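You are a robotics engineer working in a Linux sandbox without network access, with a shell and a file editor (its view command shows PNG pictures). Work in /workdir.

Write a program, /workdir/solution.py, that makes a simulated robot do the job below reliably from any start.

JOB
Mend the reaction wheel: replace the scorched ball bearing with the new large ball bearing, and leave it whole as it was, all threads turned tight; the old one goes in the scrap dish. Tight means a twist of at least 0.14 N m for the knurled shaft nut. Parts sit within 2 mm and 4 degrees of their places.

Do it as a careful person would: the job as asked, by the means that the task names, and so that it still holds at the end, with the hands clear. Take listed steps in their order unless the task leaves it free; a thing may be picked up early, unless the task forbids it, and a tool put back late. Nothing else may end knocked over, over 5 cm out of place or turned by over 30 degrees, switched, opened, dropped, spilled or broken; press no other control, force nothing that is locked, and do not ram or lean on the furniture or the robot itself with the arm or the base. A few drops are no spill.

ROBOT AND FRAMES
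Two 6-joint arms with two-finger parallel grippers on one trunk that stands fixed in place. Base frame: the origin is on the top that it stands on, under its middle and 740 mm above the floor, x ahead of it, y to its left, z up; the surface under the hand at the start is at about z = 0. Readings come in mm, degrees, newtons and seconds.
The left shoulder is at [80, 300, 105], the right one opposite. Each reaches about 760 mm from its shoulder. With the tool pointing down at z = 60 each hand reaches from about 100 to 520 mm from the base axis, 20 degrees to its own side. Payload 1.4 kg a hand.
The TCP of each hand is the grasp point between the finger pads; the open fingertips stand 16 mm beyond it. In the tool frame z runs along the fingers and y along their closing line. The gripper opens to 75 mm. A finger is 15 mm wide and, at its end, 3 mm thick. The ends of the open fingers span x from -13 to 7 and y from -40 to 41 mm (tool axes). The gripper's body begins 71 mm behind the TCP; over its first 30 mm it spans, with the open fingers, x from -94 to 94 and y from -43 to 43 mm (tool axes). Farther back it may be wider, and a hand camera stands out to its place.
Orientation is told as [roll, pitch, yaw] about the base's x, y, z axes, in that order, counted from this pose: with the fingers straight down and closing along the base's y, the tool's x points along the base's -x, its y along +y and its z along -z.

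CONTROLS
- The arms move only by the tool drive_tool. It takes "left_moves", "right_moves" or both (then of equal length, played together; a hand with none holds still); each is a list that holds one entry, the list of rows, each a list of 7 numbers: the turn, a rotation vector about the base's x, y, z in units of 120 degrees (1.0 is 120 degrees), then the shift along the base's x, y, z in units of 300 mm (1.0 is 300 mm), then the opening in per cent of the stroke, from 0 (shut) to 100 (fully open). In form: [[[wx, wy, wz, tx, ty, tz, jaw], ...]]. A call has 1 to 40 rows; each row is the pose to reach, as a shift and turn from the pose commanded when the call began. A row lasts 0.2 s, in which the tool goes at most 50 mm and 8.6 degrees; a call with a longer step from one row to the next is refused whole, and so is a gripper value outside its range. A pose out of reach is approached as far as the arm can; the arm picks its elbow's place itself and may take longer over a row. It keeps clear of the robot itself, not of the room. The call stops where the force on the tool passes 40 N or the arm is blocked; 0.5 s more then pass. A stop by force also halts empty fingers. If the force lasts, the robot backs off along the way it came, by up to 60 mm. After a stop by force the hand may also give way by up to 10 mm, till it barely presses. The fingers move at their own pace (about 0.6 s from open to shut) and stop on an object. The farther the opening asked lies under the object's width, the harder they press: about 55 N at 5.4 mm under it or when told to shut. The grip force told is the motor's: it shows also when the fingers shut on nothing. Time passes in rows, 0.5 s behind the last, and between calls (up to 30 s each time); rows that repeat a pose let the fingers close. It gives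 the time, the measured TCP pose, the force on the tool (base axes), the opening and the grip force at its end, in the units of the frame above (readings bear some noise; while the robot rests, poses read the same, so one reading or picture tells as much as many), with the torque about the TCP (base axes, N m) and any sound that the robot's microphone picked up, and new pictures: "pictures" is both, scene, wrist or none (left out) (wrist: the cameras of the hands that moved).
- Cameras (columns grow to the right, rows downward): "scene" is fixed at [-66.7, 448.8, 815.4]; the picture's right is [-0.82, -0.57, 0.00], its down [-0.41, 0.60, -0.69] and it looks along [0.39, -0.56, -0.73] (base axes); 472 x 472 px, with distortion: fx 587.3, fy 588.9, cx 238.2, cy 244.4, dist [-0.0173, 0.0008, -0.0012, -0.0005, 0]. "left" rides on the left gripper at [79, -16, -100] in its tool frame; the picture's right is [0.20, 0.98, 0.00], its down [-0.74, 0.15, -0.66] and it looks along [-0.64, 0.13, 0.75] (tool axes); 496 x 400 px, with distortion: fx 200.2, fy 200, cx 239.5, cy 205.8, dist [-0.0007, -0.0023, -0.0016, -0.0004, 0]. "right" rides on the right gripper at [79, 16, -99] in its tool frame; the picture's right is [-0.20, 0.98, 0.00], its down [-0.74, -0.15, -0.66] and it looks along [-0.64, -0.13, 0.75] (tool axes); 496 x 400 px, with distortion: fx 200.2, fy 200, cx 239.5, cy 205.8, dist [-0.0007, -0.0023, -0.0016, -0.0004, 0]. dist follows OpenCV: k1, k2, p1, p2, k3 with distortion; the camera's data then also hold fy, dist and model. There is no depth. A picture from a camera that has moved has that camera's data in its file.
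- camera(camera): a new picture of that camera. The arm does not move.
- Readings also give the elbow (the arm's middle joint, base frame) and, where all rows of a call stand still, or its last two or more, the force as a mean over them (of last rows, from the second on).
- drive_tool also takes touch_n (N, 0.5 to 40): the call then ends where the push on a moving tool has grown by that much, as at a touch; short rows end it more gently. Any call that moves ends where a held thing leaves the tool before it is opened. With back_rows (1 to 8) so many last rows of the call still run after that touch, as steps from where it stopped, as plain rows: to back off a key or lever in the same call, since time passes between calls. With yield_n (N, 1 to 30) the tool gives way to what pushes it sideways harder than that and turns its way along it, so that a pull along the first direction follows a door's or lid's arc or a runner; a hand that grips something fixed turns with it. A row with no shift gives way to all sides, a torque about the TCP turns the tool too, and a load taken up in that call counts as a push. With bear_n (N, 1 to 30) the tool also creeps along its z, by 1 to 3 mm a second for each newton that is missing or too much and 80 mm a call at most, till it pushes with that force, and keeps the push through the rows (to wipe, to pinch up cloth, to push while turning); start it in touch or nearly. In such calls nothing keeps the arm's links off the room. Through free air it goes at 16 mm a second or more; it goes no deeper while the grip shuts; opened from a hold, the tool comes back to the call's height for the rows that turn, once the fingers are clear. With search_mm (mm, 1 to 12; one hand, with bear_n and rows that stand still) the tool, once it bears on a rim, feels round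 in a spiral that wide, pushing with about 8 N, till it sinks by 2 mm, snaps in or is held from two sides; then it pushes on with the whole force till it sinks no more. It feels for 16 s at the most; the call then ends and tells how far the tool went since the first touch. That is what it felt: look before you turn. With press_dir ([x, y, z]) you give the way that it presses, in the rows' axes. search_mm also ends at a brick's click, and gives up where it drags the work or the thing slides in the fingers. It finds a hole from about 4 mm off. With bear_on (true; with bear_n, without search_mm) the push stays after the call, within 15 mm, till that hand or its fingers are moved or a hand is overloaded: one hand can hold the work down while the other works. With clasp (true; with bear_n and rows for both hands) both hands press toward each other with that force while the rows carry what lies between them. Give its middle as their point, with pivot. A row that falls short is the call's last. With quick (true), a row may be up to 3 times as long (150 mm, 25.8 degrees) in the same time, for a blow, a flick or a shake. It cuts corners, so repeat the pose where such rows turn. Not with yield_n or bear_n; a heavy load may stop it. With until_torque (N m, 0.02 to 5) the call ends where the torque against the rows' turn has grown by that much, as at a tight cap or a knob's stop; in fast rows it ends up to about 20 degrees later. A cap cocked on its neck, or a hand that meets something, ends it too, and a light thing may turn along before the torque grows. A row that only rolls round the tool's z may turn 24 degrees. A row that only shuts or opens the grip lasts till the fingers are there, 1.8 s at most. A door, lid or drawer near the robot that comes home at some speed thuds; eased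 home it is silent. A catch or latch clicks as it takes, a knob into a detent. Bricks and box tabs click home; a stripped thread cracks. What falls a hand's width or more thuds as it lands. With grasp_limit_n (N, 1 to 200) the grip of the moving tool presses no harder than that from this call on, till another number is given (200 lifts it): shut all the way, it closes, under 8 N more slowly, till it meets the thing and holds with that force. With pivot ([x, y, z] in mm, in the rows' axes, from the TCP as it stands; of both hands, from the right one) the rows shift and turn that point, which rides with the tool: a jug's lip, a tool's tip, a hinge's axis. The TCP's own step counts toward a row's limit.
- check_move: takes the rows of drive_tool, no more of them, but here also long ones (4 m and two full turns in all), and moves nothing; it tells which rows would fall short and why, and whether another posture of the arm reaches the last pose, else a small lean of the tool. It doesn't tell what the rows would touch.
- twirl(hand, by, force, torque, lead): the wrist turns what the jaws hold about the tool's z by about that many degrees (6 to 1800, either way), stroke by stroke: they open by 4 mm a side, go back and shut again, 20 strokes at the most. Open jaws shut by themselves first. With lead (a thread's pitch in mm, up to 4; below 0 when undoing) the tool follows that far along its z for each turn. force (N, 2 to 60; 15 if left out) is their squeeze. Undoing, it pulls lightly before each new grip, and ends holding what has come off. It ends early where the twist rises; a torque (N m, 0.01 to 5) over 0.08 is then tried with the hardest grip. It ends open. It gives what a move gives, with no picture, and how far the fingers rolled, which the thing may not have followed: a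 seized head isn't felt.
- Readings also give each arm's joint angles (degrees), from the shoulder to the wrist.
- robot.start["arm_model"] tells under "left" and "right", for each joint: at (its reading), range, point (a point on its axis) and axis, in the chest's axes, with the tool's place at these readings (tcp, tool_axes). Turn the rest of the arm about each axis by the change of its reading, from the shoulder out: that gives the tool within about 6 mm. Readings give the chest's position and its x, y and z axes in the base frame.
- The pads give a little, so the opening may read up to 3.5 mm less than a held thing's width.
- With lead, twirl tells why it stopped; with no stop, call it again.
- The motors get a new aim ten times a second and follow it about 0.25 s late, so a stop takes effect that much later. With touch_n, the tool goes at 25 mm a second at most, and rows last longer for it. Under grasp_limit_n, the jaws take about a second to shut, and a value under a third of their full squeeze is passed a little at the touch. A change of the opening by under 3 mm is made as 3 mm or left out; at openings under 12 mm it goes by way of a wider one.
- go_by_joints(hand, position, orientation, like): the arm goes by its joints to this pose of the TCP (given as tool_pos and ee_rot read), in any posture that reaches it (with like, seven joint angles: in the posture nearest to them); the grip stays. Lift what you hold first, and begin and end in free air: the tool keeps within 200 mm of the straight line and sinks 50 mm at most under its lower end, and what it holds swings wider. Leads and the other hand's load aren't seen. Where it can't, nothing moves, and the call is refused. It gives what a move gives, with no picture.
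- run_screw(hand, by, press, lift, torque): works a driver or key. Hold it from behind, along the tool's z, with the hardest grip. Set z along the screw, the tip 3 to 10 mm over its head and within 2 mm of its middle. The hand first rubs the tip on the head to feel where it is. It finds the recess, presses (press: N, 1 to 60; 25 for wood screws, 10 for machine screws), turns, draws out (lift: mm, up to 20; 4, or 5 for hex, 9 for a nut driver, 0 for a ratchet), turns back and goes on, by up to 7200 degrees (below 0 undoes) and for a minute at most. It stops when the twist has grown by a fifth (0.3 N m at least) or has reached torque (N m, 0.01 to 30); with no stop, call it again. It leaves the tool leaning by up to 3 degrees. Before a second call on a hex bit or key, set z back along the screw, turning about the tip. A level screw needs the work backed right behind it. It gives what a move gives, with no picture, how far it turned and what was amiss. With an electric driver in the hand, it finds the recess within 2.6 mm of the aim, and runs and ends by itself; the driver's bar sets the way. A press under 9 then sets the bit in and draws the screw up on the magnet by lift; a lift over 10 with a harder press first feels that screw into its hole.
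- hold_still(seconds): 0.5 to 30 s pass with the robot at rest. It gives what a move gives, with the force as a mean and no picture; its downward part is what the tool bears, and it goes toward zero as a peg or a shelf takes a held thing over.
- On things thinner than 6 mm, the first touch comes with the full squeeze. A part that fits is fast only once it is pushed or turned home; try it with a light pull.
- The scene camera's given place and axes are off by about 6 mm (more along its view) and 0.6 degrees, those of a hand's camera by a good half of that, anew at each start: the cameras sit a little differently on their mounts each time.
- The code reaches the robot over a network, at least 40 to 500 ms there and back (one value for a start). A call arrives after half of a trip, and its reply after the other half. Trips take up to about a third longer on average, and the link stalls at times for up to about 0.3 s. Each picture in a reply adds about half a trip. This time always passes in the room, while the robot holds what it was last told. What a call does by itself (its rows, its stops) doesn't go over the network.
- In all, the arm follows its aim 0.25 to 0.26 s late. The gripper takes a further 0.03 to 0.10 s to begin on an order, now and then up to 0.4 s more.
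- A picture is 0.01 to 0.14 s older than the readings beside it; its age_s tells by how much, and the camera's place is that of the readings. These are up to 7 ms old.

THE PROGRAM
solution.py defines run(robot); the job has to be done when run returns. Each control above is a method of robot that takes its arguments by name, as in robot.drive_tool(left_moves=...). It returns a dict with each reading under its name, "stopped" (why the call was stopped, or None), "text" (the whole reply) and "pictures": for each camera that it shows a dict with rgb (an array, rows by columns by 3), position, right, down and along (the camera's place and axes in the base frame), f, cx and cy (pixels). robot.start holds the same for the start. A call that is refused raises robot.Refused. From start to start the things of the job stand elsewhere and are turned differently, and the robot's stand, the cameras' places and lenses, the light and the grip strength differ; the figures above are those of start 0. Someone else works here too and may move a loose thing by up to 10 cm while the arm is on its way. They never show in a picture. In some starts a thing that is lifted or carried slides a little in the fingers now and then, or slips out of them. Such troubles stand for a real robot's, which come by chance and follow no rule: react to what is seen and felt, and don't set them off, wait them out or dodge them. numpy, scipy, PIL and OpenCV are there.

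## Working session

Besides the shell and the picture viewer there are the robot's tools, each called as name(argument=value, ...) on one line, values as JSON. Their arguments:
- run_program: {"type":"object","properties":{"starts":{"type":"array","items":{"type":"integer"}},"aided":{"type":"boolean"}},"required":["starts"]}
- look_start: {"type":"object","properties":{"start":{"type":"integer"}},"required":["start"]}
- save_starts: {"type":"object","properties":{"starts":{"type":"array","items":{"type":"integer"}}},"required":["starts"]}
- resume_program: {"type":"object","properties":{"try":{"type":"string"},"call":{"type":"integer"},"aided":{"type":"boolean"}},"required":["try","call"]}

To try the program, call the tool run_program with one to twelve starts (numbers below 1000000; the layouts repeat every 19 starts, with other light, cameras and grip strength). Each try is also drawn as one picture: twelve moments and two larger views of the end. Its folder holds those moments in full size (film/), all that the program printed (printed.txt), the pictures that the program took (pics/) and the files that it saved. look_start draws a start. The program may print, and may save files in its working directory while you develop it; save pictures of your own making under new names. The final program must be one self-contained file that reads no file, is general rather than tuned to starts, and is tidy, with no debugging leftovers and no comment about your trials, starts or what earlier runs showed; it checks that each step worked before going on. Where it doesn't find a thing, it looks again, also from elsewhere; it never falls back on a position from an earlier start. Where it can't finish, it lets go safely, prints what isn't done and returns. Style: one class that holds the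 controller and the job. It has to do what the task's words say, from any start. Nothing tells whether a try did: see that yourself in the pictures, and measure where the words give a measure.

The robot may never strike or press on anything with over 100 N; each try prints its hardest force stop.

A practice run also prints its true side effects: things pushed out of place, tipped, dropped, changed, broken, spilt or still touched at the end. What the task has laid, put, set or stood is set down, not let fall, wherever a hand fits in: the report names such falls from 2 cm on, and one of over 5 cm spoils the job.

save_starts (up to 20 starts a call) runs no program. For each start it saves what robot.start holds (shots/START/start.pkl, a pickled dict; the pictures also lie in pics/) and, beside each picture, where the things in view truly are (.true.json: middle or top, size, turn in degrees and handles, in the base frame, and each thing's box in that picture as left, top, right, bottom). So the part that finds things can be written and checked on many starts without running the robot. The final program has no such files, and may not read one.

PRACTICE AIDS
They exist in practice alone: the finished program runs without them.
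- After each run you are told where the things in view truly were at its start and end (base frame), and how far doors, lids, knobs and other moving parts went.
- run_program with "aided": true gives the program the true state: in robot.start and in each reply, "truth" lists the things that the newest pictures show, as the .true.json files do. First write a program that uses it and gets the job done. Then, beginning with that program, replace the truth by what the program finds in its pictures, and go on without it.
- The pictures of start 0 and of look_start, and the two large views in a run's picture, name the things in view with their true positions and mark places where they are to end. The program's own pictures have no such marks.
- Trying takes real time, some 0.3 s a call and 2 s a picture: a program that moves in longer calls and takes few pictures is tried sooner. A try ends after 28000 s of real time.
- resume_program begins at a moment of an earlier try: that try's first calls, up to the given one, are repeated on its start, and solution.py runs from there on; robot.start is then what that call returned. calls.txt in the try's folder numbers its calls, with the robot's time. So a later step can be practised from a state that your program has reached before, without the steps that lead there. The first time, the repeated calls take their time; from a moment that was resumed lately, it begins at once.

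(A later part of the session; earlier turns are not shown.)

```bash
cd /workdir; ls dev; ls runs | tail -30; cat runs/028_start9/log.txt | head -150
```

```text
__pycache__
bak1
bak2
bak3
bak4
bak5
build.py
dbg.py
ed.py
ev.py
ex_chk.py
ex_flip.py
ex_move.py
ex_nut.py
ex_tpl.py
final_020.py
job.py
mk.py
mock.py
mont.py
off.py
old
p0_head.py
p1_arm.py
p2_eye.py
p3_hand.py
p4_job.py
p5_back.py
p9_main.py
plot.py
019_start7
019_start9
020_start100
020_start109
021_start0
021_start14
021_start3
022_start0
022_start14
023_start0
024_start0
024_start14
025_start0
025_start1
025_start14
025_start4
026_start0
026_start1
026_start12
026_start2
026_start4
026_start7
027_start1
027_start12
027_start14
027_start2
028_start11
028_start14
028_start7
028_start9
== find the things: checkpoint 0 t=0 bias [0.00 0.00 0.00 0.00 0.00 0.00] lag [0.45 0.70 0.60 0.30 0.50 0.65] err [0.0 0.0 0.0 0.0 0.0 0.0] jig [0.0 0.0 0.0] {}
   TRUTH large bal [42 -169] z0 tilt0 | wheel cov [0 0] z18 tilt0 | scrap dis [50 -290] z0 tilt0
 1 t3 go [212.0 -468.8 185.0] miss [-0.1 1.6 2.1 -0.1 -0.7 -0.0] F [-0.2 1.8 -0.6] Tz 0.02 w 75.0 
 2 t5 go [241.1 396.1 200.0] miss [0.5 -0.8 -0.2 -0.2 0.1 0.1] F [0.8 0.1 -0.5] Tz 0.03 w 75.0 {'jaw': 75}
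 3 t7 go [265.1 299.9 200.0] miss [-0.2 1.3 1.4 0.4 -0.5 0.2] F [-0.1 0.4 -1.1] Tz 0.03 w 75.0 {'jaw': 75}
 4 t9 go [237.6 197.4 200.0] miss [0.5 -0.2 -0.5 -0.2 -0.1 0.1] F [-1.8 1.8 -1.2] Tz 0.01 w 75.0 {'jaw': 75}
 5 t11 go [177.7 132.0 200.0] miss [-0.6 2.6 0.6 0.0 -0.1 0.1] F [0.1 0.7 -1.4] Tz -0.01 w 75.0 {'jaw': 75}
 6 t13 go [95.7 98.0 200.0] miss [-0.3 -0.6 0.3 -0.2 -0.1 -0.2] F [0.1 2.0 -0.4] Tz 0.00 w 75.0 {'jaw': 75}
     reg True [6.66 2.35 1.99 -1.41 -1.19 -8.01]
     reg False 
     reg True [-5.17 -2.31 0.34 -0.13 0.41 0.07]
     reg True [1.32 2.10 1.17 0.04 0.12 -0.33]
     reg True [-0.70 -3.19 -1.57 0.47 -0.20 0.22]
     dish None
     dish None
     dish (76, np.float64(0.88), '[53.8 -297.1 -6.8]', 91)
     dish None
     dish (95, np.float64(0.86), '[49.5 -290.5 1.7]', 90)
     fit new bearing 28 0.47 at [42.94 -168.27 -2.89] tilt [-0.1 0.0] moved [0.5 -2.7 -2.9 -0.0 -0.1] sd [0.39 1.76 1.47 0.29 0.29]
     fit new bearing 9 0.35 at [41.86 -166.00 0.58] tilt [-0.0 0.0] moved [-3.2 -0.3 0.6 -0.0 -0.0] sd [0.93 2.17 2.03 0.30 0.30]
     fit new bearing 27 0.45 at [41.62 -169.47 2.41] tilt [-0.0 0.1] moved [-0.3 -0.0 2.4 -0.1 -0.0] sd [1.06 1.91 1.82 0.30 0.30]
== take the cover off: checkpoint 6 t=13 bias [0.01 -0.38 0.16 -0.06 -0.03 0.15] lag [0.35 0.40 0.51 0.39 0.48 0.57] err [0.1 0.0 -0.6 -0.5 -0.5 -2.4] jig [176.5 80.8 0.5] {'dish': '[50 -291]', 'new bearing': '[43 -168]'}
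   TRUTH large bal [42 -169] z0 tilt0 | wheel cov [0 0] z18 tilt0 | scrap dis [50 -290] z0 tilt0
 7 t19 go [-0.9 1.8 130.6] miss [1.2 -1.7 -1.3 0.2 0.1 -0.2] F [-0.7 1.5 0.0] Tz 0.02 w 46.0 
     reg True [0.39 0.50 0.13 -0.25 -0.21 -0.03]
 8 t21 go [-0.9 1.8 105.1] miss [0.1 0.4 0.1 0.1 -0.1 0.1] F [-0.7 -1.7 3.1] Tz 0.02 w 46.0 
     reg True [0.25 0.37 0.29 -0.07 -0.03 -0.17]
 9 jaw 0 -> 28.9 58.3 moved [-0.0 0.0 -0.1 -0.0 -0.0 -0.0]
   !! 10 None ['heard: pop']
 10 t23 go [-0.8 1.8 119.2] miss [-0.9 0.4 -0.9 0.3 0.1 0.1] F [-0.3 0.5 -2.4] Tz -0.01 w 28.9 {'push': 0.0}
   !! 11 stopped in row 6 (left hand): the held thing left the tool; the commanded pose is now the measured one ['stopped in row 6 (left hand): the held thing left the tool; the commanded pose is now the measured one']
Trying again, as the cover slipped out of the fingers.
== recover: checkpoint 12 t=26 bias [-0.02 -0.12 0.03 -0.08 -0.00 0.10] lag [0.36 0.54 0.43 0.40 0.43 0.48] err [0.1 -0.1 -0.5 -0.6 -0.5 -2.4] jig [176.5 80.5 0.4] {'dish': '[50 -290]', 'new bearing': '[43 -168]'}
   TRUTH large bal [42 -169] z0 tilt0 | wheel cov [0 0] z19 tilt0 | scrap dis [50 -290] z0 tilt0
 13 jaw 44 -> 44.2 0.1 moved [0.0 -0.0 0.0 0.0 0.0 0.0]
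 14 t28 go [-2.0 3.0 172.4] miss [-0.1 0.3 0.9 -0.2 -0.1 -0.1] F [-0.1 1.0 -0.4] Tz -0.02 w 44.2 
 15 t29 go [-0.9 1.8 155.1] miss [-0.3 -0.1 -0.5 0.0 0.2 -0.2] F [0.8 -1.2 1.1] Tz 0.02 w 44.2 
     reg True [-0.08 -0.72 -0.61 0.20 0.22 0.07]
     fit cover 60 0.55 at [0.25 -0.52 19.20] tilt [-0.4 1.1] moved [0.3 -0.5 -0.0 -1.1 -0.4] sd [0.10 0.12 0.17 0.15 0.13]
     shaft height cover 1.2
== recovered: checkpoint 15 t=29 bias [-0.02 -0.12 0.05 -0.08 -0.08 0.02] lag [0.36 0.54 0.45 0.40 0.39 0.52] err [0.1 0.0 -0.6 -0.6 -0.6 -2.4] jig [176.5 80.5 0.4] {'dish': '[50 -290]', 'new bearing': '[43 -168]'}
   TRUTH large bal [42 -169] z0 tilt0 | wheel cov [0 0] z19 tilt0 | scrap dis [50 -290] z0 tilt0
 16 t29 go [-0.9 1.8 131.8] miss [0.4 -0.8 0.5 -0.2 -0.0 -0.2] F [0.0 -2.2 1.0] Tz 0.02 w 44.2 
     reg True [-0.40 0.33 -0.03 0.01 -0.11 -0.21]
 17 t31 go [-0.9 1.8 106.3] miss [0.1 0.7 0.4 0.3 0.2 0.0] F [0.4 -0.8 0.9] Tz 0.04 w 44.2 
     reg True [0.44 0.21 0.31 -0.13 -0.05 0.08]
 18 jaw 0 -> 28.9 58.0 moved [0.0 0.0 -0.2 0.1 0.1 -0.1]
 19 t33 go [-0.5 1.4 120.0] miss [0.5 -0.3 1.4 -0.1 -0.2 0.1] F [-0.2 -0.5 -2.3] Tz -0.01 w 28.9 {'push': 0.0}
 20 t35 go [-0.5 1.4 173.8] miss [-0.1 -0.5 -0.2 -0.2 -0.1 -0.2] F [-0.3 1.2 -3.5] Tz -0.05 w 28.9 
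## moving cover [133. 169.] -> [193. 169.] yaw 0 col 314 mast 447
 24 t40 go [193.4 168.2 102.8] miss [0.2 -0.4 -3.1 -0.0 0.5 -0.2] F [0.9 -1.2 -0.1] Tz -0.01 w 28.8 
     reg False 
 25 t42 go [193.4 168.2 86.8] miss [0.5 -0.5 0.9 -0.2 -0.6 0.2] F [1.1 -1.3 7.6] Tz 0.01 w 28.8 {'push': -3.0}
 26 jaw 42 -> 41.9 0.0 moved [-0.4 -1.3 -0.2 -0.5 0.1 -0.1]
 27 t44 go [192.6 167.4 117.2] miss [1.1 -0.2 2.9 -0.1 -0.4 0.1] F [-1.4 -0.5 -1.7] Tz 0.02 w 41.9 
== take the nut off: checkpoint 27 t=44 bias [-0.07 0.25 -0.13 0.04 -0.12 -0.13] lag [0.39 0.73 0.35 0.34 0.41 0.61] err [0.1 -0.0 -0.5 -0.6 -0.5 -2.4] jig [176.6 80.5 0.5] {'dish': '[49 -290]', 'new bearing': '[43 -168]', 'cover': '[195 168]'}
   TRUTH large bal [42 -169] z0 tilt0 | wheel cov [193 172] z0 tilt0 | scrap dis [50 -290] z0 tilt0
 28 t48 go [-0.5 0.9 105.0] miss [-0.5 0.6 2.0 -0.2 0.0 -0.1] F [1.6 -0.3 1.8] Tz -0.04 w 44.9 
     reg True [1.74 -0.28 0.10 0.15 0.05 0.24]
 29 t50 go [1.0 0.1 84.0] miss [-0.8 0.5 -0.8 0.1 -0.2 -0.1] F [1.2 -1.0 -0.1] Tz -0.03 w 44.9 {'jaw': 44}
     reg True [-1.58 -0.22 -0.94 -0.29 0.29 -0.16]
     nut height 0.55 guess 0.00
 30 jaw 0 -> 26.6 58.4 moved [-0.2 0.5 0.1 -0.2 -0.1 -0.1]
 31 t55 go [-0.0 0.0 84.7] miss [0.3 0.1 1.1 0.0 -0.0 0.4] F [1.3 -1.5 0.2] Tz -0.03 w 26.2 
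 32 t59 go [1.0 0.1 85.3] miss [-0.1 0.4 0.3 0.0 0.0 0.2] F [-0.3 -2.0 0.7] Tz 0.00 w 44.2 {'jaw': 44}
     reg True [-0.29 -0.53 -0.09 -0.11 0.10 -0.07]
     nut height 1.24 guess 1.32
 33 jaw 0 -> 26.8 58.2 moved [0.0 0.6 0.1 0.1 0.1 -0.0]
 34 t64 go [-0.7 -0.4 85.8] miss [0.2 0.2 1.5 0.0 -0.2 0.4] F [2.2 -1.9 0.5] Tz -0.06 w 26.7 
 35 t68 go [1.0 0.1 86.0] miss [0.3 -0.6 -0.6 0.2 0.1 -0.2] F [-0.7 -1.2 0.1] Tz 0.01 w 43.6 {'jaw': 44}
     reg True [-1.06 -0.10 -0.02 -0.06 0.11 -0.27]
     nut height 1.87 guess 2.00
 36 t68 go [1.0 0.1 85.9] miss [1.3 -0.9 2.1 -0.5 -0.2 0.1] F [-1.2 0.8 -0.8] Tz 0.03 w 43.6 
     reg True [0.47 0.11 0.22 0.04 -0.17 0.05]
     nut height 1.96 guess 1.87
 37 t69 go [1.0 0.1 86.0] miss [0.7 0.4 -0.2 -0.2 -0.1 0.2] F [0.1 0.3 -0.7] Tz -0.05 w 43.6 
     reg True [0.73 0.24 -0.44 0.02 -0.02 0.14]
     nut height 2.16 guess 1.96
 38 jaw 0 -> 26.7 57.4 moved [0.3 -0.0 -0.1 -0.1 0.1 0.1]
 39 t74 go [-1.0 -0.8 86.4] miss [0.3 0.4 1.3 -0.1 -0.2 0.3] F [2.8 -1.1 1.1] Tz -0.05 w 26.6 
 40 t78 go [1.0 0.1 86.9] miss [-0.6 0.3 -1.1 0.2 0.1 0.2] F [0.2 -2.0 0.3] Tz 0.04 w 43.6 {'jaw': 44}
     reg True [-0.29 -0.10 0.04 -0.03 0.06 0.05]
     nut height 2.65 guess 2.92
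 41 t79 go [1.0 0.1 86.6] miss [0.0 -0.1 0.2 0.1 -0.0 0.1] F [-0.3 0.7 0.8] Tz 0.00 w 43.6 
     reg True [0.06 0.50 0.41 0.05 0.00 0.10]
     nut height 2.76 guess 2.65
 42 jaw 0 -> 26.2 57.7 moved [0.2 -0.5 -0.5 -0.0 -0.0 0.0]
 43 t84 go [-0.8 -0.9 87.1] miss [0.5 0.0 0.9 -0.1 -0.2 -0.1] F [2.7 -0.5 -1.2] Tz -0.08 w 26.2 
 44 t88 go [1.0 0.1 87.5] miss [-0.8 0.7 -0.9 0.0 0.2 -0.2] F [0.4 -1.4 1.0] Tz -0.02 w 44.2 {'jaw': 44}
     reg True [0.46 -0.54 -0.33 -0.07 -0.09 -0.10]
     nut height 3.41 guess 3.52
 45 t89 go [1.0 0.1 87.4] miss [-0.2 -0.7 0.4 0.1 0.0 0.1] F [0.7 -2.1 0.5] Tz 0.00 w 44.2 
     reg True [-0.55 0.27 0.14 0.03 0.07 -0.05]
     nut height 3.42 guess 3.41
 46 jaw 0 -> 26.7 57.9 moved [0.2 -0.7 -0.1 -0.1 -0.0 -0.2]
 47 t94 go [-0.3 -0.9 87.8] miss [1.0 0.0 1.0 -0.2 -0.4 0.4] F [2.1 0.0 -0.3] Tz -0.01 w 26.7 
 48 t98 go [1.0 0.1 88.2] miss [-0.5 0.6 -1.1 -0.1 -0.1 0.1] F [0.2 -1.2 -0.1] Tz 0.02 w 43.6 {'jaw': 44}
     reg True [-0.04 0.28 -0.12 0.05 -0.05 0.07]
     nut height 4.21 guess 4.19
 49 jaw 0 -> 26.7 58.1 moved [-0.1 0.7 -0.2 0.0 -0.1 -0.0]
 50 t103 go [-0.7 -1.2 89.7] miss [1.3 -0.1 1.0 -0.1 -0.2 -0.0] F [1.1 -0.5 0.4] Tz -0.03 w 26.7 
 51 t107 go [1.0 0.1 89.0] miss [0.1 -0.3 0.3 -0.1 -0.0 -0.1] F [-0.4 -2.0 1.0] Tz 0.03 w 43.6 {'jaw': 44}
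     reg True [0.11 -0.71 0.18 -0.15 -0.01 0.03]
     nut height 5.0 guess 4.97
 52 jaw 0 -> 26.2 58.1 moved [-0.1 0.2 -0.1 -0.3 -0.1 -0.0]
 53 t112 go [-0.7 -0.6 89.5] miss [0.7 0.5 1.2 0.4 -0.1 0.4] F [1.4 -1.4 -0.2] Tz -0.07 w 26.2 
 54 t116 go [1.0 0.1 89.8] miss [0.0 0.5 0.1 0.1 -0.0 -0.3] F [0.3 -2.6 -0.2] Tz 0.08 w 44.2 {'jaw': 44}
     reg True [0.09 0.14 -0.14 0.04 0.01 0.04]
     nut height 5.66 guess 5.76
 55 jaw 0 -> 26.7 57.4 moved [-0.2 0.4 -0.2 -0.2 -0.1 -0.4]
 56 t120 go [-0.5 -0.7 90.1] miss [1.0 0.4 1.2 0.1 0.1 0.4] F [2.6 -0.9 -0.1] Tz -0.05 w 26.7 
 57 t121 go [-0.5 -0.7 92.1] miss [1.5 0.6 2.6 0.2 -0.1 0.2] F [-0.4 0.8 -12.7] Tz -0.07 w 26.7 {'push': 6}
 58 t122 go [-0.5 -0.7 90.1] miss [1.0 0.9 1.1 0.1 -0.1 0.2] F [-2.8 -0.1 -0.6] Tz 0.03 w 26.7 
 59 t126 go [1.0 0.1 90.4] miss [-0.3 -0.8 -0.4 0.0 0.1 -0.2] F [-0.6 -1.3 0.1] Tz 0.01 w 43.6 {'jaw': 44}
     reg True [0.20 0.05 0.03 0.00 -0.04 -0.14]
     nut height 6.46 guess 6.42
 60 jaw 0 -> 26.8 57.7 moved [0.1 -0.4 -0.4 -0.1 -0.0 -0.5]
 61 t131 go [-0.9 -1.5 91.2] miss [1.0 0.4 1.1 0.1 -0.4 0.7] F [0.4 -1.1 -0.3] Tz -0.02 w 26.7 
 62 t132 go [-0.9 -1.5 93.2] miss [1.4 0.6 2.6 0.2 -0.4 0.4] F [-0.2 -0.4 -8.3] Tz -0.07 w 26.7 {'push': 6}
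 63 t133 go [-0.9 -1.5 91.2] miss [1.2 0.9 1.1 0.2 -0.4 0.3] F [-0.5 -1.9 -3.8] Tz -0.06 w 26.7 
 64 t137 go [1.0 0.1 91.2] miss [0.1 -0.4 0.5 0.1 -0.0 0.2] F [1.1 -0.7 -0.4] Tz 0.00 w 43.6 {'jaw': 44}
     reg True [-0.39 0.30 -0.07 0.10 0.06 0.03]
     nut height 7.33 guess 7.22
 65 jaw 0 -> 26.2 57.4 moved [0.1 -0.2 -0.0 0.0 0.0 -0.0]
 66 t142 go [-0.1 -0.8 91.4] miss [0.9 -0.3 -0.2 -0.1 -0.1 0.1] F [1.7 -1.7 0.7] Tz -0.01 w 26.2 
 67 t143 go [-0.1 -0.8 93.4] miss [-1.5 4.9 -8.1 1.6 0.6 -0.1] F [-0.7 0.0 -1.7] Tz -0.04 w 26.2 {'push': 6}
 68 t144 go [-0.1 -0.8 105.3] miss [1.0 -0.5 1.4 -0.3 -0.2 0.3] F [-1.4 1.6 -1.9] Tz 0.02 w 26.2 
 69 t146 go [-0.7 0.3 105.3] miss [0.7 -2.4 1.7 -0.6 -0.2 0.2] F [-0.8 0.5 -1.1] Tz 0.01 w 26.2 
## moving nut [ -31. -131.] -> [ -91. -131.] yaw 0 col 351 mast 99
 73 t150 go [-92.9 -129.5 34.3] miss [1.8 -0.3 -1.1 0.0 -0.1 0.3] F [-0.4 -0.4 -0.2] Tz 0.02 w 26.2 
     reg True [3.14 0.63 -1.30 0.12 0.28 -0.14]
 74 t152 go [-91.3 -129.5 18.3] miss [0.7 -0.3 -1.7 -0.3 -0.1 0.0] F [0.4 -2.1 5.2] Tz 0.01 w 26.2 {'push': -1.5}
 75 jaw 40 -> 40.2 0.1 moved [-0.5 -0.2 -0.9 -0.2 -0.0 0.1]
 76 t154 go [-92.5 -129.4 46.5] miss [0.4 -0.8 3.3 -0.5 -0.2 0.0] F [0.1 0.2 -1.3] Tz 0.00 w 40.2 
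== take the flywheel off: checkpoint 76 t=154 bias [-0.07 0.16 -0.01 0.02 -0.02 -0.03] lag [0.26 0.58 0.40 0.35 0.30 0.52] err [-0.1 0.2 -0.6 -0.6 -0.9 -2.9] jig [175.6 80.3 0.1] {'dish': '[52 -290]', 'new bearing': '[45 -168]', 'cover': '[195 169]', 'nut': '[-91 -130]'}
   TRUTH large bal [42 -169] z0 tilt0 | wheel cov [193 172] z0 tilt0 | scrap dis [50 -290] z0 tilt0 | flywheel [0 0] z27 tilt0 | small bal [0 0] z54 tilt0 | knurled s [-91 -130] z0 tilt0
 77 t157 go [-0.5 0.9 101.0] miss [0.6 0.2 1.1 -0.4 -0.1 -0.0] F [0.6 -1.2 1.7] Tz 0.01 w 59.2 
     reg True [-0.88 -0.74 1.43 0.30 -0.20 0.11]
 78 t158 go [-0.5 0.9 57.0] miss [-0.3 0.1 0.8 -0.0 -0.1 0.3] F [0.1 0.0 0.0] Tz 0.02 w 59.2 
     reg True [0.31 0.26 0.35 -0.07 0.04 0.05]
 79 jaw 0 -> 41.5 57.7 moved [-0.1 -0.3 0.0 -0.1 0.0 0.0]
 80 t161 go [0.0 0.7 70.5] miss [0.4 -1.5 12.7 -0.3 -0.2 0.1] F [-1.5 1.8 -16.0] Tz -0.03 w 41.5 {'push': 0.0}
 81 t162 go [0.0 0.7 61.8] miss [0.4 -1.4 3.6 -0.3 -0.2 0.0] F [-0.1 2.4 -17.5] Tz -0.03 w 41.5 {'push': 6.7}
 82 t163 go [0.0 0.7 62.2] miss [0.5 -1.6 0.9 -0.3 -0.2 0.0] F [0.3 -1.2 -18.1] Tz -0.07 w 41.5 {'push': 13.4}
 83 t164 go [0.0 0.7 65.3] miss [3.1 -6.4 -27.9 0.6 0.3 0.0] F [-0.8 2.9 -4.3] Tz -0.06 w 41.5 {'push': 20.1}
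 84 t165 go [0.0 0.7 105.2] miss [4.9 -8.8 -25.9 0.2 0.1 -0.3] F [-1.2 2.5 -5.0] Tz 0.04 w 41.5 {'push': 20.1}
 85 t167 go [0.0 0.7 112.5] miss [0.8 -0.9 0.3 -0.1 0.0 0.0] F [-0.4 0.4 -3.8] Tz 0.02 w 41.5 
## moving flywheel [ 19. 435.] -> [ -6. 338.] yaw 40 col 161 mast 451
 95 t176 go [-6.0 337.5 45.5] miss [1.3 0.2 0.9 -0.3 -0.2 -0.3] F [-0.6 0.8 -3.6] Tz -0.01 w 41.5 
     reg False 
```

```bash
cd /workdir/dev; cat p0_head.py p1_arm.py p2_eye.py
```

```text
"""Mend the reaction wheel: swap its scorched ball bearing for the new one.

Lengths are in mm, angles in degrees, forces in N. A pose is a 4 x 4 matrix in the base frame, and
a twist is a shift and a rotation vector about the pose's own origin, both along the base's axes.
"""
from functools import partial
from itertools import product
from types import SimpleNamespace

import cv2
import numpy as np
from scipy import linalg, ndimage
from scipy.spatial.transform import Rotation

UP = np.array([0.0, 0.0, 1.0])
DOWN = np.diag([-1.0, 1.0, -1.0])

# Joints: spring rate in N mm per degree, the lag that friction causes, the gears' play each way.
STIFFNESS = np.array([1400.0, 1400.0, 1400.0, 175.0, 175.0, 87.0])
FRICTION = np.array([0.45, 0.7, 0.6, 0.3, 0.5, 0.65])
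BACKLASH = np.array([0.15, 0, 0, 0, 0.1, 0.15])
SLACK = 1.5  # how much of the margin to its limits a joint may use once a move is planned

# Hand, in tool axes. A finger's y counts outward from its pad.
FINGER_EDGE = np.array([[-32.9, 0, -20], [-6.06, 0, 16], [7, 0, 16], [7, 2.72, 16],
                        [7, 7.5, -11.2], [7, 23.7, -50]])
FINGER_SECTIONS = [(16, -6.1, 2.8), (-11.2, -26.4, 7.5), (-60, -63, 28)]  # z, least x, thickness
BODY = [(-94, 5), (-45, 45), (-190, -66)]
CAMERA_BODY = [(55, 105), (-38, 38), (-135, -76)]
CARRIAGE = [(-95, -70), (5, 36), (-70, -52)]  # at the root of each finger
PAD_MIDDLE = np.array([-1.0, 0.0, 10.0])
PICK_LEANS = range(-35, 36, 5)  # how far the hand may lean outward to pick a part up
PUT_LEANS = (-8, 42)  # and to put it down

# Weights on linear red, green and blue that bring a colour out.
LIGHT = np.array([1, 1, 1], np.float32) / 3
WARM = np.array([1, 0, -1], np.float32)
BLUE = -WARM
NOT_RED = np.array([-0.4, 0.7, 0.7], np.float32)


def warm_hue(low, high, least):
    """A test for colours between red (0) and yellow (1) that are at least that strong."""
    return lambda r, g, b: ((r - b > least) & (r > 1.8 * b)
                            & (g - b > low * (r - b)) & (g - b < high * (r - b)))


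def is_blue(r, g, b):
    return (b - r > 0.04) & (b > 1.7 * r)


def is_dark_spot(r, g, b):
    surround = cv2.morphologyEx(g.copy(), cv2.MORPH_CLOSE, np.ones((21, 21), np.uint8))
    return g < np.minimum(0.45 * surround, 0.1)


def part_model(profile, rings, slope=0.0, under=None, lip=None, **figures):
    return SimpleNamespace(profile=profile, radius=profile[0][1], top=profile[-1][0], rings=rings,
                           slope=slope, under=under, lip=lip, **figures)


def bearing_model(radius, rings, **figures):
    return part_model([(0, radius), (10, radius)], rings, under=rings, width=2 * radius, weight=0.4,
                      **figures)


# profile: (height, radius) from the foot up; seat: the foot's height in the wheel; gates: heights
# over the seat at which it is centred on its way down; snug: the height under which the wheel holds
# it; width: the diameter that is gripped; toe: the fingertips' height over the foot in a grip.
# rings: (height, radius, side) of round edges, side being 1 where the channel rises outward by at
# least step; slope: how steeply the face falls away at them; under: the rings that it shows when
# turned over; lip: the radius of an edge at the foot, of which only the near side shows.
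PARTS = {
    'cover': part_model(
        [(0, 56.5), (34, 56.5), (68, 30), (86, 15)], [(68.8, 30.1, 1), (34.7, 56.5, -1)], slope=1.4,
        lip=56.5, seat=18, gates=(68, 12), snug=8, width=30, toe=70.5, weight=2.0,
        colour=is_blue, channel=BLUE, step=0.012),
    'nut': part_model(
        [(0, 14), (14, 14)], [(14, 4.4, 1), (14, 14, 1)], under=[(14, 4.4, 1), (12, 14, 1)], lip=8.1,
        seat=65, gates=(13.5,), snug=7, width=28, toe=2.5, weight=0.5,
        colour=is_dark_spot, channel=LIGHT, step=0.02),
    'flywheel': part_model(
        [(0, 47), (14.5, 47), (37, 14)], [(14.5, 38, 1), (14.5, 46.95, -1)],
        seat=27, gates=(53,), snug=38, width=43, toe=14, weight=3.7,
        colour=warm_hue(0.35, 0.7, 0.05), channel=WARM, step=0.03),
    'small bearing': bearing_model(
        14, [(10.3, 8.6, 1), (10.3, 11.2, -1)], seat=54, gates=(26, 14), snug=10, toe=3,
        colour=is_blue, channel=BLUE, step=0.02),
    'old bearing': bearing_model(
        16, [(10.5, 8.9, -1), (10.5, 13, 1)], seat=26, gates=(), snug=38, toe=1,
        colour=warm_hue(0.15, 0.45, 0.015), channel=WARM, step=0.004),
    'new bearing': bearing_model(
        16, [(10.7, 8.9, 1), (10.7, 12.9, -1)], seat=26, gates=(54, 41), snug=38, toe=1,
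        colour=warm_hue(0.09, 0.35, 0.25), channel=WARM, step=0.06),
}
# Ways in which a dropped part may lie: (tilt, count of directions), and heights on the jig.
TILTS = [(0, 1), (22, 6), (45, 10), (68, 12), (90, 14)]
LEDGES = (8, 22, 40, 62)
DISH = SimpleNamespace(spans=[(-55, 55), (-40, 40), (0, 22)], top=22, floor=4,
                       colour=warm_hue(-0.15, 0.08, 0.07))
PLATE = np.array([[75.0, -80], [75, 80], [-75, 80], [-75, -80]])
LABEL = np.array([[-61.5, -60], [-72.3, -60], [-72.3, 60], [-61.5, 60]])
PLATE_TOP = 8.0
TRAY = [(8, 57), (24, 57), (36, 16), (76, 5)]
SHAFT_TIP = 75.0
PITCH = 1.25
ATTEMPTS = 7  # tries at each step
SETBACKS = (RuntimeError, ValueError, cv2.error)
HOME = 2.0  # a part that is seen lower than this over its seat is home
TIGHT = 0.2  # N m at which a stroke ends; 0.14 is asked for
NUT_SQUEEZE = 42  # holds that twist, but lets the fingers slip before the thread is overloaded
STROKE = 110.0  # the hand rolls this far each way to turn the nut
# Places to look from: the hand's distance from its column, height and outward lean.
HIGH_STAND = (205, 200, 12)
SEARCH_STANDS = [(190, 135, -8), (260, 160, 6), (360, 160, 14), (450, 150, 22)]
LEAFLET_GAP = 150.0  # nothing that is nearer behind the shaft is taken for the leaflet's print
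WIDE_REACHES = (12, 8, 5, 3, 2, 1.5)  # pixels searched for edges while the arm's errors are unknown


def turn(vector):
    return cv2.Rodrigues(np.radians(np.asarray(vector, float)))[0]


def pose(position, rotation=np.eye(3)):
    result = np.eye(4)
    result[:3, :3], result[:3, 3] = rotation, position
    return result


def carry(frame, points):
    return np.asarray(points, float) @ frame[:3, :3].T + frame[:3, 3]


def nudge(frame, twist):
    return pose(frame[:3, 3] + twist[:3], turn(twist[3:]) @ frame[:3, :3])


def gap(goal, frame):
    """The twist that takes frame to goal."""
    spin = Rotation.from_matrix(goal[:3, :3] @ frame[:3, :3].T).as_rotvec(degrees=True)
    return np.r_[goal[:3, 3] - frame[:3, 3], spin]


def unit(vectors):
    return vectors / (np.linalg.norm(vectors, axis=-1, keepdims=True) + 1e-12)


def angle(first, second):
    return np.degrees(np.arctan2(np.linalg.norm(np.cross(first, second)), first @ second))


def tilt_to(start, end):
    """The least rotation that takes one direction to another."""
    return turn(unit(np.cross(start, end)) * angle(start, end))


def about(point, rotation):
    return pose(point - rotation @ point, rotation)


def turned_over(name, frame):
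    return frame @ about(UP * PARTS[name].top / 2, DOWN)


def leaning(lean):
    """The base's axes in tool axes while the hand leans outward, its camera's side down."""
    return turn([0, lean, 0]) @ DOWN


def circle(height, radius, count=64):
    angles = np.arange(count) * 2 * np.pi / count
    return np.c_[radius * np.cos(angles), radius * np.sin(angles), np.full(count, float(height))]


def solid(profile):
    return np.vstack([circle(height, radius) for height, radius in profile])


def box(spans):
    return np.array(np.meshgrid(*spans), float).reshape(3, -1).T


def ring(height, radius, side):
    """Points round a level edge, each with the edge's direction."""
    points = circle(height, radius, int(20 + radius))
    return np.c_[points, side * unit(np.cross(UP, points))]


def silhouette(points, eye):
    """Points along the outline of a convex body as the eye sees it, each with its direction."""
    ahead = unit(points.mean(axis=0) - eye)
    right = unit(np.cross(ahead, [0.3, 0.2, 1.0]))
    local = (points - eye) @ np.c_[right, np.cross(ahead, right), ahead]
    flat = (local[:, :2] / local[:, 2:]).astype(np.float32)
    hull, edges = points[cv2.convexHull(flat, clockwise=True, returnPoints=False)[:, 0]], []
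    for start, end in zip(hull, np.roll(hull, -1, axis=0)):
        count = int(np.linalg.norm(end - start) / 4) + 1
        shares = (np.arange(count)[:, None] + 0.5) / count
        edges.append(np.c_[start + shares * (end - start),
                           np.tile(unit(end - start), (count, 1))])
    return np.vstack(edges)


def stroke(start, end, count):
    """Points along a straight edge, each with the edge's direction."""
    start, end = np.asarray(start, float), np.asarray(end, float)
    points = start + np.linspace(0.1, 0.9, count)[:, None] * (end - start)
    return np.c_[points, np.tile(unit(end - start), (count, 1))]


class WheelMender:
    """One arm does the job. Its camera tells where the hand and the parts truly are."""

    def __init__(self, robot):
        self.robot = robot
        self.now = dict(robot.start)
        self.model = robot.start['arm_model']
        self.held = None
        self.blocked = False
        self.places = {}  # poses of the things on the table
        self.lost_at = {}  # where missing things were last
        self.snags = []  # places where something unseen was in the way
        self.wall = []  # cylinders that stand in for the leaflet
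        self.stack = dict.fromkeys(['old bearing', 'flywheel', 'small bearing', 'nut', 'cover'], 0.0)
        self.aims = {hand: self.read_pose(hand) for hand in ('left', 'right')}
        self.learn_arm('left')

    # ---------------------------------------------------------------- the arm's model

    def learn_arm(self, hand):
        self.hand, model = hand, self.model[hand]
        chest = pose(self.now['chest position'], np.transpose(self.now['chest axes']))
        self.moving = np.linalg.norm(model['axis'], axis=1) > 0.5
        self.home = np.array(model['at'])[self.moving]
        self.limits = np.array(model['range'])[self.moving] + [2.5, -2.5]
        self.points = carry(chest, model['point'])[self.moving]
        self.axes = unit(np.array(model['axis'])[self.moving] @ chest[:3, :3].T)
        tool_axes = Rotation.from_matrix(np.transpose(model['tool_axes'])).as_matrix()
        self.tool_home = chest @ pose(model['tcp'], tool_axes)
        self.column = self.points[0, :2]
        self.inward = -np.sign(self.column[1])
        self.jaw = self.now[self.hand + '_width']
        self.bias, self.lag = np.zeros(6), FRICTION.copy()
        self.force = np.zeros(3)
        # Unknowns: joint zeros, the hand's twist on its flange, a local rest, the jig's x, y, yaw.
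        self.error = np.zeros(21)
        self.doubt = np.diag(np.square([1, 1, 1, 2.5, 2.5, 2.5] + [0.7] * 3 + [0.4] * 3
                                       + [1] * 3 + [0.3] * 3 + [40, 40, 10]))
        self.mount = None
        self.q = np.array(self.now[self.hand + '_joint angles'])[self.moving]
        self.read_joints()
        self.q_seen = self.q

    def read_pose(self, hand):
        spin = Rotation.from_euler('xyz', self.now[hand + '_ee_rot'], degrees=True).as_matrix()
        return pose(self.now[hand + '_tool_pos'], spin @ DOWN)

    def read_joints(self):
        """The links' angles: the motors' (from the tool's finer reading) less the gears' play."""
        rough = np.array(self.now[self.hand + '_joint angles'])[self.moving]
        motors = self.solve(self.read_pose(self.hand), rough, self.chain)[0]
        self.q = np.clip(self.q, motors - BACKLASH, motors + BACKLASH)
        self.width = self.now[self.hand + '_width']

    def chain(self, q):
        """The tool's pose as the motors tell it, and its twist per degree of each joint."""
        frame, points, axes = np.eye(4), [], []
        for axis, point, change in zip(self.axes, self.points, q - self.home):
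            points.append(carry(frame, point))
            axes.append(frame[:3, :3] @ axis)
            frame = frame @ about(point, turn(axis * change))
        tool = frame @ self.tool_home
        return tool, np.c_[np.radians(np.cross(axes, tool[:3, 3] - points)), axes].T

    def true_chain(self, q):
        tool, jacobian = self.chain(q + self.error[:6])
        mount = self.error[6:12].reshape(2, 3) @ tool[:3, :3].T
        return nudge(tool, mount.ravel() + self.error[12:18]), jacobian

    @property
    def aim(self):
        return self.aims[self.hand]

    @property
    def tool(self):
        return self.true_chain(self.q)[0]

    @property
    def jig(self):
        return pose([*self.error[18:20], 0], turn(UP * self.error[20]))

    def solve(self, goal, q, chain=None, slack=0.0):
        """Joint angles for a pose, and whether the arm can take them."""
        weight = np.array([1, 1, 1, 3.5, 3.5, 3.5])
        for _ in range(30):
            tool, jacobian = (chain or self.true_chain)(q)
            miss = gap(goal, tool) * weight
            if np.abs(miss).max() < 0.01:
                return q, bool(np.all(np.abs(q - np.clip(q, *self.limits.T)) <= slack))
            slope = jacobian * weight[:, None]
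            step = np.linalg.solve(slope.T @ slope + 0.003 * np.eye(6), slope.T @ miss)
            q = q + step * min(1, 25 / np.abs(step).max())
        return q, False

    def bearing_of(self, point):
        """The direction of a point as seen from the arm's column."""
        return np.degrees(np.arctan2(point[1] - self.column[1], point[0] - self.column[0]))

    def around(self, direction, distance, height):
        return np.r_[self.column, height] + turn(UP * direction)[:, 0] * distance

    def joints_for(self, goal, slack=0.0):
        """Joint angles for a pose with the elbow up, or None if it is out of reach."""
        direction = self.bearing_of(goal[:3, 3])
        heading = turn(-UP * direction) @ goal[:3, 1]
        seed = np.array([self.home[0] + direction * self.axes[0, 2], 20, 95, 65, 90, 0])
        seed[5] = np.degrees(np.arctan2(-heading[0], heading[1]))
        q, good = self.solve(goal, seed, slack=slack)
        return q if good else None

    # ---------------------------------------------------------------- moving

    def call(self, control, **arguments):
        try:
            reply = getattr(self.robot, control)(**arguments)
        except self.robot.Refused as error:
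            raise RuntimeError('a call was refused: %s' % error) from error
        self.now.update({'pictures': {}, 'stopped': None, **reply})
        self.read_joints()
        return reply

    def moves(self, aims):
        twists = [gap(aim, self.aim) for aim in aims]
        rows = [[*(t[3:] / 120), *(t[:3] / 300), min(self.jaw / 0.75, 100.0)] for t in twists]
        return {self.hand + '_moves': [np.array(rows).tolist()]}

    def drive(self, aims, may_stop=False, **options):
        """Send commanded poses as rows; tell whether they all ran without a stop."""
< truncated lines 339-610 >
...w.tool @ view.held.pose, solid(PARTS[view.held.name].profile))
        return view.blind | self.shade(view, [load], 3)

    def fit_jig(self, view, reaches=(6, 3, 2, 1.5)):
        """Fit the jig's plate and label; also give the fit's slope along the unknowns."""
        self.orient(view)
        pieces = [carry(self.jig, solid(TRAY))]
        pieces += [carry(self.on_shaft(name), solid(PARTS[name].profile)) for name in self.stack]
        lever = np.eye(6)
        lever[:3, 3:] = np.radians(np.cross(np.eye(3), self.jig[:3, 3] - view.tool[:3, 3])).T
        hand = np.c_[self.true_chain(view.q)[1], np.kron(np.eye(2), view.tool[:3, :3]), np.eye(6)]
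        slope = np.c_[-lever @ hand, np.eye(6)[:, [0, 1, 5]]]
        found = self.fit(view, self.jig, slope @ self.doubt @ slope.T, self.jig_outline,
                         view.image @ LIGHT, self.behind_load(view) | self.shade(view, pieces, 3),
                         lambda low, high: (low < 0.12 * high) & (high > 0.2), reaches)
        return found, slope

    def register(self, view, reaches=(6, 3, 2, 1.5)):
        """Correct the arm's model by the jig in a view; tell whether the jig was seen."""
        keep = np.ones(21)
        keep[12:18] = np.exp(-np.abs(view.q - self.q_seen).max() / 40)
        drift = (1 - keep[12] ** 2) * np.square([1] * 3 + [0.3] * 3)
        self.error *= keep
        self.doubt *= np.outer(keep, keep)
        self.doubt[12:18, 12:18] += np.diag(drift + np.square([0.3] * 3 + [0.1] * 3))
        self.q_seen = view.q
        found, slope = self.fit_jig(view, reaches)
        view.registered = found.count >= 30 and found.share > 0.45
        if view.registered:
            before = slope @ self.doubt @ slope.T
            gain = self.doubt @ slope.T @ np.linalg.inv(before)
            seen = np.linalg.inv(view.tool) @ found.pose
            for _ in range(3):
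                self.error += gain @ gap(self.true_chain(view.q)[0] @ seen, self.jig)
            self.doubt += gain @ (found.doubt - before) @ gain.T
            self.orient(view)
        return view.registered

    def look(self):
        view = self.snap()
        self.register(view)
        return view

    def scan_part(self, view, name, frame, shifts):
        return self.scan(view, frame, partial(self.part_outline, name),
                         view.image @ PARTS[name].channel, view.blind, shifts)

    def refit(self, view, name, frame, doubt):
        part = PARTS[name]
        found = self.fit(view, frame, doubt, partial(self.part_outline, name),
                         view.image @ part.channel, view.blind,
                         lambda low, high: high - low > part.step)
        found.good = found.count >= 14 and found.share > 0.35
        return found

    def fit_part(self, view, name, frame, spread, span=0):
        """Fit a part near a pose; spread: its doubt sideways, in height and in tilt."""
        if span:
            steps = np.arange(-span, span + 0.1, max(0.8, span / 25))
            frame = self.scan_part(view, name, frame, box([steps, steps, [0]]))[0]
        side, height, tilt = spread
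        axes = linalg.block_diag(np.eye(3), frame[:3, :3])
        doubt = axes @ np.diag(np.square([side, side, height, tilt, tilt, 0.01])) @ axes.T
        return self.refit(view, name, frame, doubt)

    def nut_hole(self, view, frame):
        """The middle of the dark hole in the nut's top, taken to be at that pose's height."""
        edges, plane = ring(*PARTS['nut'].rings[0]), view.image @ LIGHT
        steps = np.arange(-4, 4.1, 0.5)
        frame = self.scan(view, frame, lambda eye: edges, plane, view.blind,
                          box([steps, steps, [0]]))[0]
        found = self.fit(view, frame, np.diag(np.square([2, 2] + [0.01] * 4)), lambda eye: edges,
                         plane, view.blind, lambda low, high: low < 0.7 * high, (2, 1.5))
        return carry(found.pose, UP * PARTS['nut'].top) if found.count >= 12 else None

    def nut_height(self, view, guess):
        """The nut's height over its seat, or None if it is not seen on the shaft's axis."""
        hole = self.nut_hole(view, self.on_shaft('nut', guess))
        if hole is None:
            return None
        ray, aside = hole - view.eye, (hole - self.jig[:3, 3])[:2]
        back = aside @ ray[:2] / (ray[:2] @ ray[:2])
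        return guess - back * ray[2] if np.linalg.norm(aside - back * ray[:2]) < 0.9 else None

    def shaft_height(self, view, name):
        """How far over its seat a view shows a part on the shaft, or None if it isn't there."""
        if name == 'nut':
            heights = [self.nut_height(view, guess) for guess in (2, 6)]
            return next((height for height in heights if height is not None), None)
        shifts = box([[0], [0], np.arange(-2, SHAFT_TIP - PARTS[name].seat, 0.8)])
        frame = self.scan_part(view, name, self.on_shaft(name, 0), shifts)[0]
        found = self.fit_part(view, name, frame, (0.3, 2, 1.5))
        if not found.good or np.linalg.norm(found.pose[:2, 3] - self.jig[:2, 3]) > 4:
            return None
        rim = carry(found.pose, circle(*PARTS[name].profile[0]))[:, 2]
        return max(rim.mean(), rim.max() - 1.5) - PARTS[name].seat

    def blobs(self, view, colour, height):
        """The outlines of all patches of a colour, as points on a level plane."""
        mask = colour(*np.moveaxis(cv2.GaussianBlur(view.image, (0, 0), 0.6), -1, 0))
        mask = cv2.morphologyEx((mask & (view.blind == 0)).astype(np.uint8), cv2.MORPH_CLOSE,
                                np.ones((3, 3), np.uint8))
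        for contour in cv2.findContours(mask, cv2.RETR_EXTERNAL, cv2.CHAIN_APPROX_NONE)[0]:
            if len(contour) >= 6:
                points = self.ground(view, contour, height)[:, :2]
                if np.linalg.norm(points - self.column, axis=1).max() < 780:
                    yield points.astype(np.float32)

    def patches(self, view, name):
        """The middles of patches that may be a part's face, at the height that this has upright."""
        (_, inner, _), (height, outer, _) = PARTS[name].rings
        for points in self.blobs(view, PARTS[name].colour, height):
            middle, size = cv2.minEnclosingCircle(points)
            ray = np.r_[middle, height] - view.eye
            if (0.65 * inner < size < 2.4 * (inner if name == 'nut' else outer)
                    and ray @ view.camera[:3, 2] > 30 and np.linalg.norm(ray) < 480):
                yield np.r_[middle, height]

    def colours(self, view, frame, height, radius):
        """The colours round a circle on a part, as far as they show."""
        pixels = self.project(view, carry(frame, circle(height, radius, 24)))[None]
        return self.sample(view.image, pixels)[~self.hides(view.blind, pixels)]

    def looks_like(self, view, name, frame):
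        """Whether the face between a part's rings has the looks that it should have."""
        part = PARTS[name]
        (high, inner, _), (low, outer, _) = part.rings
        if part.under and carry(np.linalg.inv(frame), view.eye)[2] < part.top / 2:
            high = low = part.top - high
        if name != 'nut':
            face = self.colours(view, frame, (high + low) / 2, (inner + outer) / 2)
            return len(face) > 8 and part.colour(*face.T).mean() > 0.4
        hole, face, rim = (self.colours(view, frame, high, radius) for radius in (2, 6.3, 10))
        return (min(map(len, (hole, face, rim))) > 12 and hole.mean() < 0.4 * face.mean()
                and face.std() < 0.3 * face.mean() and np.ptp(rim.mean(axis=0)) < 0.3 * rim.mean())

    def shows_collar(self, view, frame):
        """Whether the nut's face in view has the dark crescent that its collar casts."""
        eye = carry(np.linalg.inv(frame), view.eye)
        rays = unit(circle(0, 1, 24))
        rays = rays[rays @ unit(eye * [1, 1, 0]) > 0.6]
        points = rays * np.arange(6.5, 11.6, 0.5)[:, None, None] + UP * 14 * (eye[2] > 7)
        light = self.sample(view.image @ LIGHT, self.project(view, carry(frame, points)))
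        return np.median(light.min(axis=0) / (light[0] + 1e-3)) < 0.72

    def sightings(self, view, name):
        """Fits of a part in a view: as it lay before, and flat on the table at each patch."""
        starts = [self.places[name]] if name in self.places else []
        flat = turned_over(name, np.eye(4)) if starts and starts[0][2, 2] < 0 else np.eye(4)
        starts += [pose(middle * [1, 1, 0]) @ flat for middle in self.patches(view, name)
                   if not self.on_jig(middle, 0)]
        fits = [self.fit_part(view, name, start, (4, 2.5, 0.3), 7 + PARTS[name].rings[1][1] / 2)
                for start in starts if (start[:3, 3] - view.eye) @ view.camera[:3, 2] > 30]
        return [found for found in fits if found.count >= 22 and found.share > 0.42
                and self.looks_like(view, name, found.pose)]

    def lies(self, name, eye, ray):
        """All poses in which a dropped part may show a face along a ray."""
        part = PARTS[name]
        height = part.rings[1][0]
        for tilt, count in TILTS if part.under else TILTS[:3]:
            for direction in np.arange(count) * 360 / count:
                axes = turn(turn(UP * direction)[:, 0] * tilt)
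                level = height * axes[2, 2] + part.radius * np.sin(np.radians(tilt))
                for ledge in (0, *LEDGES) if angle(axes[:, 2], -ray) < 72 else ():
                    face = eye + ray * (ledge + level - eye[2]) / ray[2]
                    central = np.linalg.norm((face - self.jig[:3, 3])[:2]) < part.radius + 57
                    if (not self.on_jig(face, -10) if ledge == 0 else
                            self.on_jig(face, 10) if ledge == LEDGES[0] else central):
                        yield pose(face - height * axes[:, 2], axes)

    def guesses(self, view, name):
        """Fits of a part in a view, however it may lie; the best come first."""
        steps = np.arange(-4, 4.1) * PARTS[name].radius / 15
        shifts, fits = box([steps, steps, [0]]) @ view.camera[:3, :3].T, []
        for middle in self.patches(view, name):
            tries = [self.scan_part(view, name, frame, shifts)
                     for frame in self.lies(name, view.eye, middle - view.eye)
                     if not self.on_leaflet(frame[:3, 3])]
            for frame, _ in sorted(tries, key=lambda pair: -pair[1])[:4]:
                found = self.fit_part(view, name, frame, (5, 6, 10))
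                if name == 'nut' and self.shows_collar(view, found.pose):
                    found = self.fit_part(view, name, turned_over(name, found.pose), (5, 6, 10))
                if found.count >= 20 and found.good and self.looks_like(view, name, found.pose):
                    fits.append(found)
        return sorted(fits, key=lambda found: -found.count)

    def agreed_pose(self, views, name):
        """The pose of a part that fits several views best, or None if none fits two of them."""
        options = []
        for found in (found for view in views for found in self.guesses(view, name)[:6]):
            counts = []
            for view in views * 2:
                found = self.refit(view, name, found.pose, found.doubt + 0.3 * np.eye(6))
                counts.append(found.count * (found.good
                                             and self.looks_like(view, name, found.pose)))
            if np.count_nonzero(counts[len(views):]) >= 2:
                options.append((sum(counts[len(views):]), found.pose))
        return max(options, key=lambda option: option[0], default=(0, None))[1]

    def on_jig(self, point, margin):
        local = carry(np.linalg.inv(self.jig), [*point[:2], 0])[:2]
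        return bool(np.all(np.abs(local) < PLATE.max(axis=0) + margin))

    def on_leaflet(self, point):
        return point[0] > self.jig[0, 3] + LEAFLET_GAP and any(
            x < point[0] and abs(y - point[1]) < radius for x, y, radius, _ in self.wall)

    def see_dish(self, view):
        """The scrap dish's pose as fitted in a view, or None."""
        def outline(eye):
            return silhouette(box(DISH.spans), eye)

        plane, blind, fits = view.image @ NOT_RED, self.behind_load(view), []
        steps = np.arange(-24, 24.1, 3)
        for points in self.blobs(view, DISH.colour, DISH.top / 2):
            middle, sides, _ = cv2.minAreaRect(points)
            if 50 < max(sides) < 220:
                rough = max((self.scan(view, pose([*middle, 0], turn(UP * yaw)), outline, plane,
                                       blind, box([steps, steps, [0]]))
                             for yaw in range(0, 180, 8)), key=lambda pair: pair[1])[0]
                fits.append(self.fit(view, rough, np.diag(np.square([6, 6, 2.5, 0.3, 0.3, 6])),
                                     outline, plane, blind, lambda low, high: low < 0.6 * high,
                                     WIDE_REACHES))
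        return max((found for found in fits if found.count >= 30 and found.share > 0.35),
                   key=lambda found: found.count, default=None)

    def find_jig(self, view):
        """Look for the jig under each blue patch of the cover's size, at any turn."""
        self.orient(view)
        cover, best = PARTS['cover'], (45, None)
        plane = view.image @ LIGHT
        steps = np.arange(-24, 24.1, 3)
        for points in self.blobs(view, is_blue, cover.seat + cover.rings[-1][0]):
            middle, size = cv2.minEnclosingCircle(points)
            if not 40 < size < 95:
                continue
            tries = [self.scan(view, pose([*middle, 0], turn(UP * yaw)), self.jig_outline, plane,
                               view.blind, box([steps, steps, [0]])) for yaw in range(-180, 180, 5)]
            for frame, _ in sorted(tries, key=lambda pair: -pair[1])[:6]:
                self.error[18:] = [*frame[:2, 3], gap(frame, np.eye(4))[5]]
                count = self.fit_jig(view, WIDE_REACHES)[0].count
                if count > best[0]:
                    best = (count, self.error[18:].copy())
        return best

    def clear_table(self, views):
        """A grid of table points, and how far each is from all that isn't plain, bare table."""
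        grid = box([np.arange(0, 700, 5), np.arange(-750, 750, 5), [0]])
        clear = np.zeros(len(grid), bool)
        for view in views:
            light = np.log(cv2.GaussianBlur(view.image @ LIGHT, (0, 0), 1) + 0.01)
            rough = cv2.morphologyEx(light, cv2.MORPH_GRADIENT, np.ones((3, 3), np.uint8))
            tint = np.ptp(cv2.blur(view.image, (3, 3)), axis=2)
            taken = (light < np.log(0.4)) | (rough > 0.1) | (tint > 0.16) | (view.blind > 0)
            pixels = self.project(view, grid).reshape(300, -1, 2)
            clear |= (~self.hides(taken.astype(np.uint8), pixels).ravel()
                      & (np.linalg.norm(grid - view.eye, axis=1) < 600))
        room = ndimage.distance_transform_edt(np.pad(clear.reshape(300, -1), 1))[1:-1, 1:-1]
        return grid, 5 * room.ravel()
```

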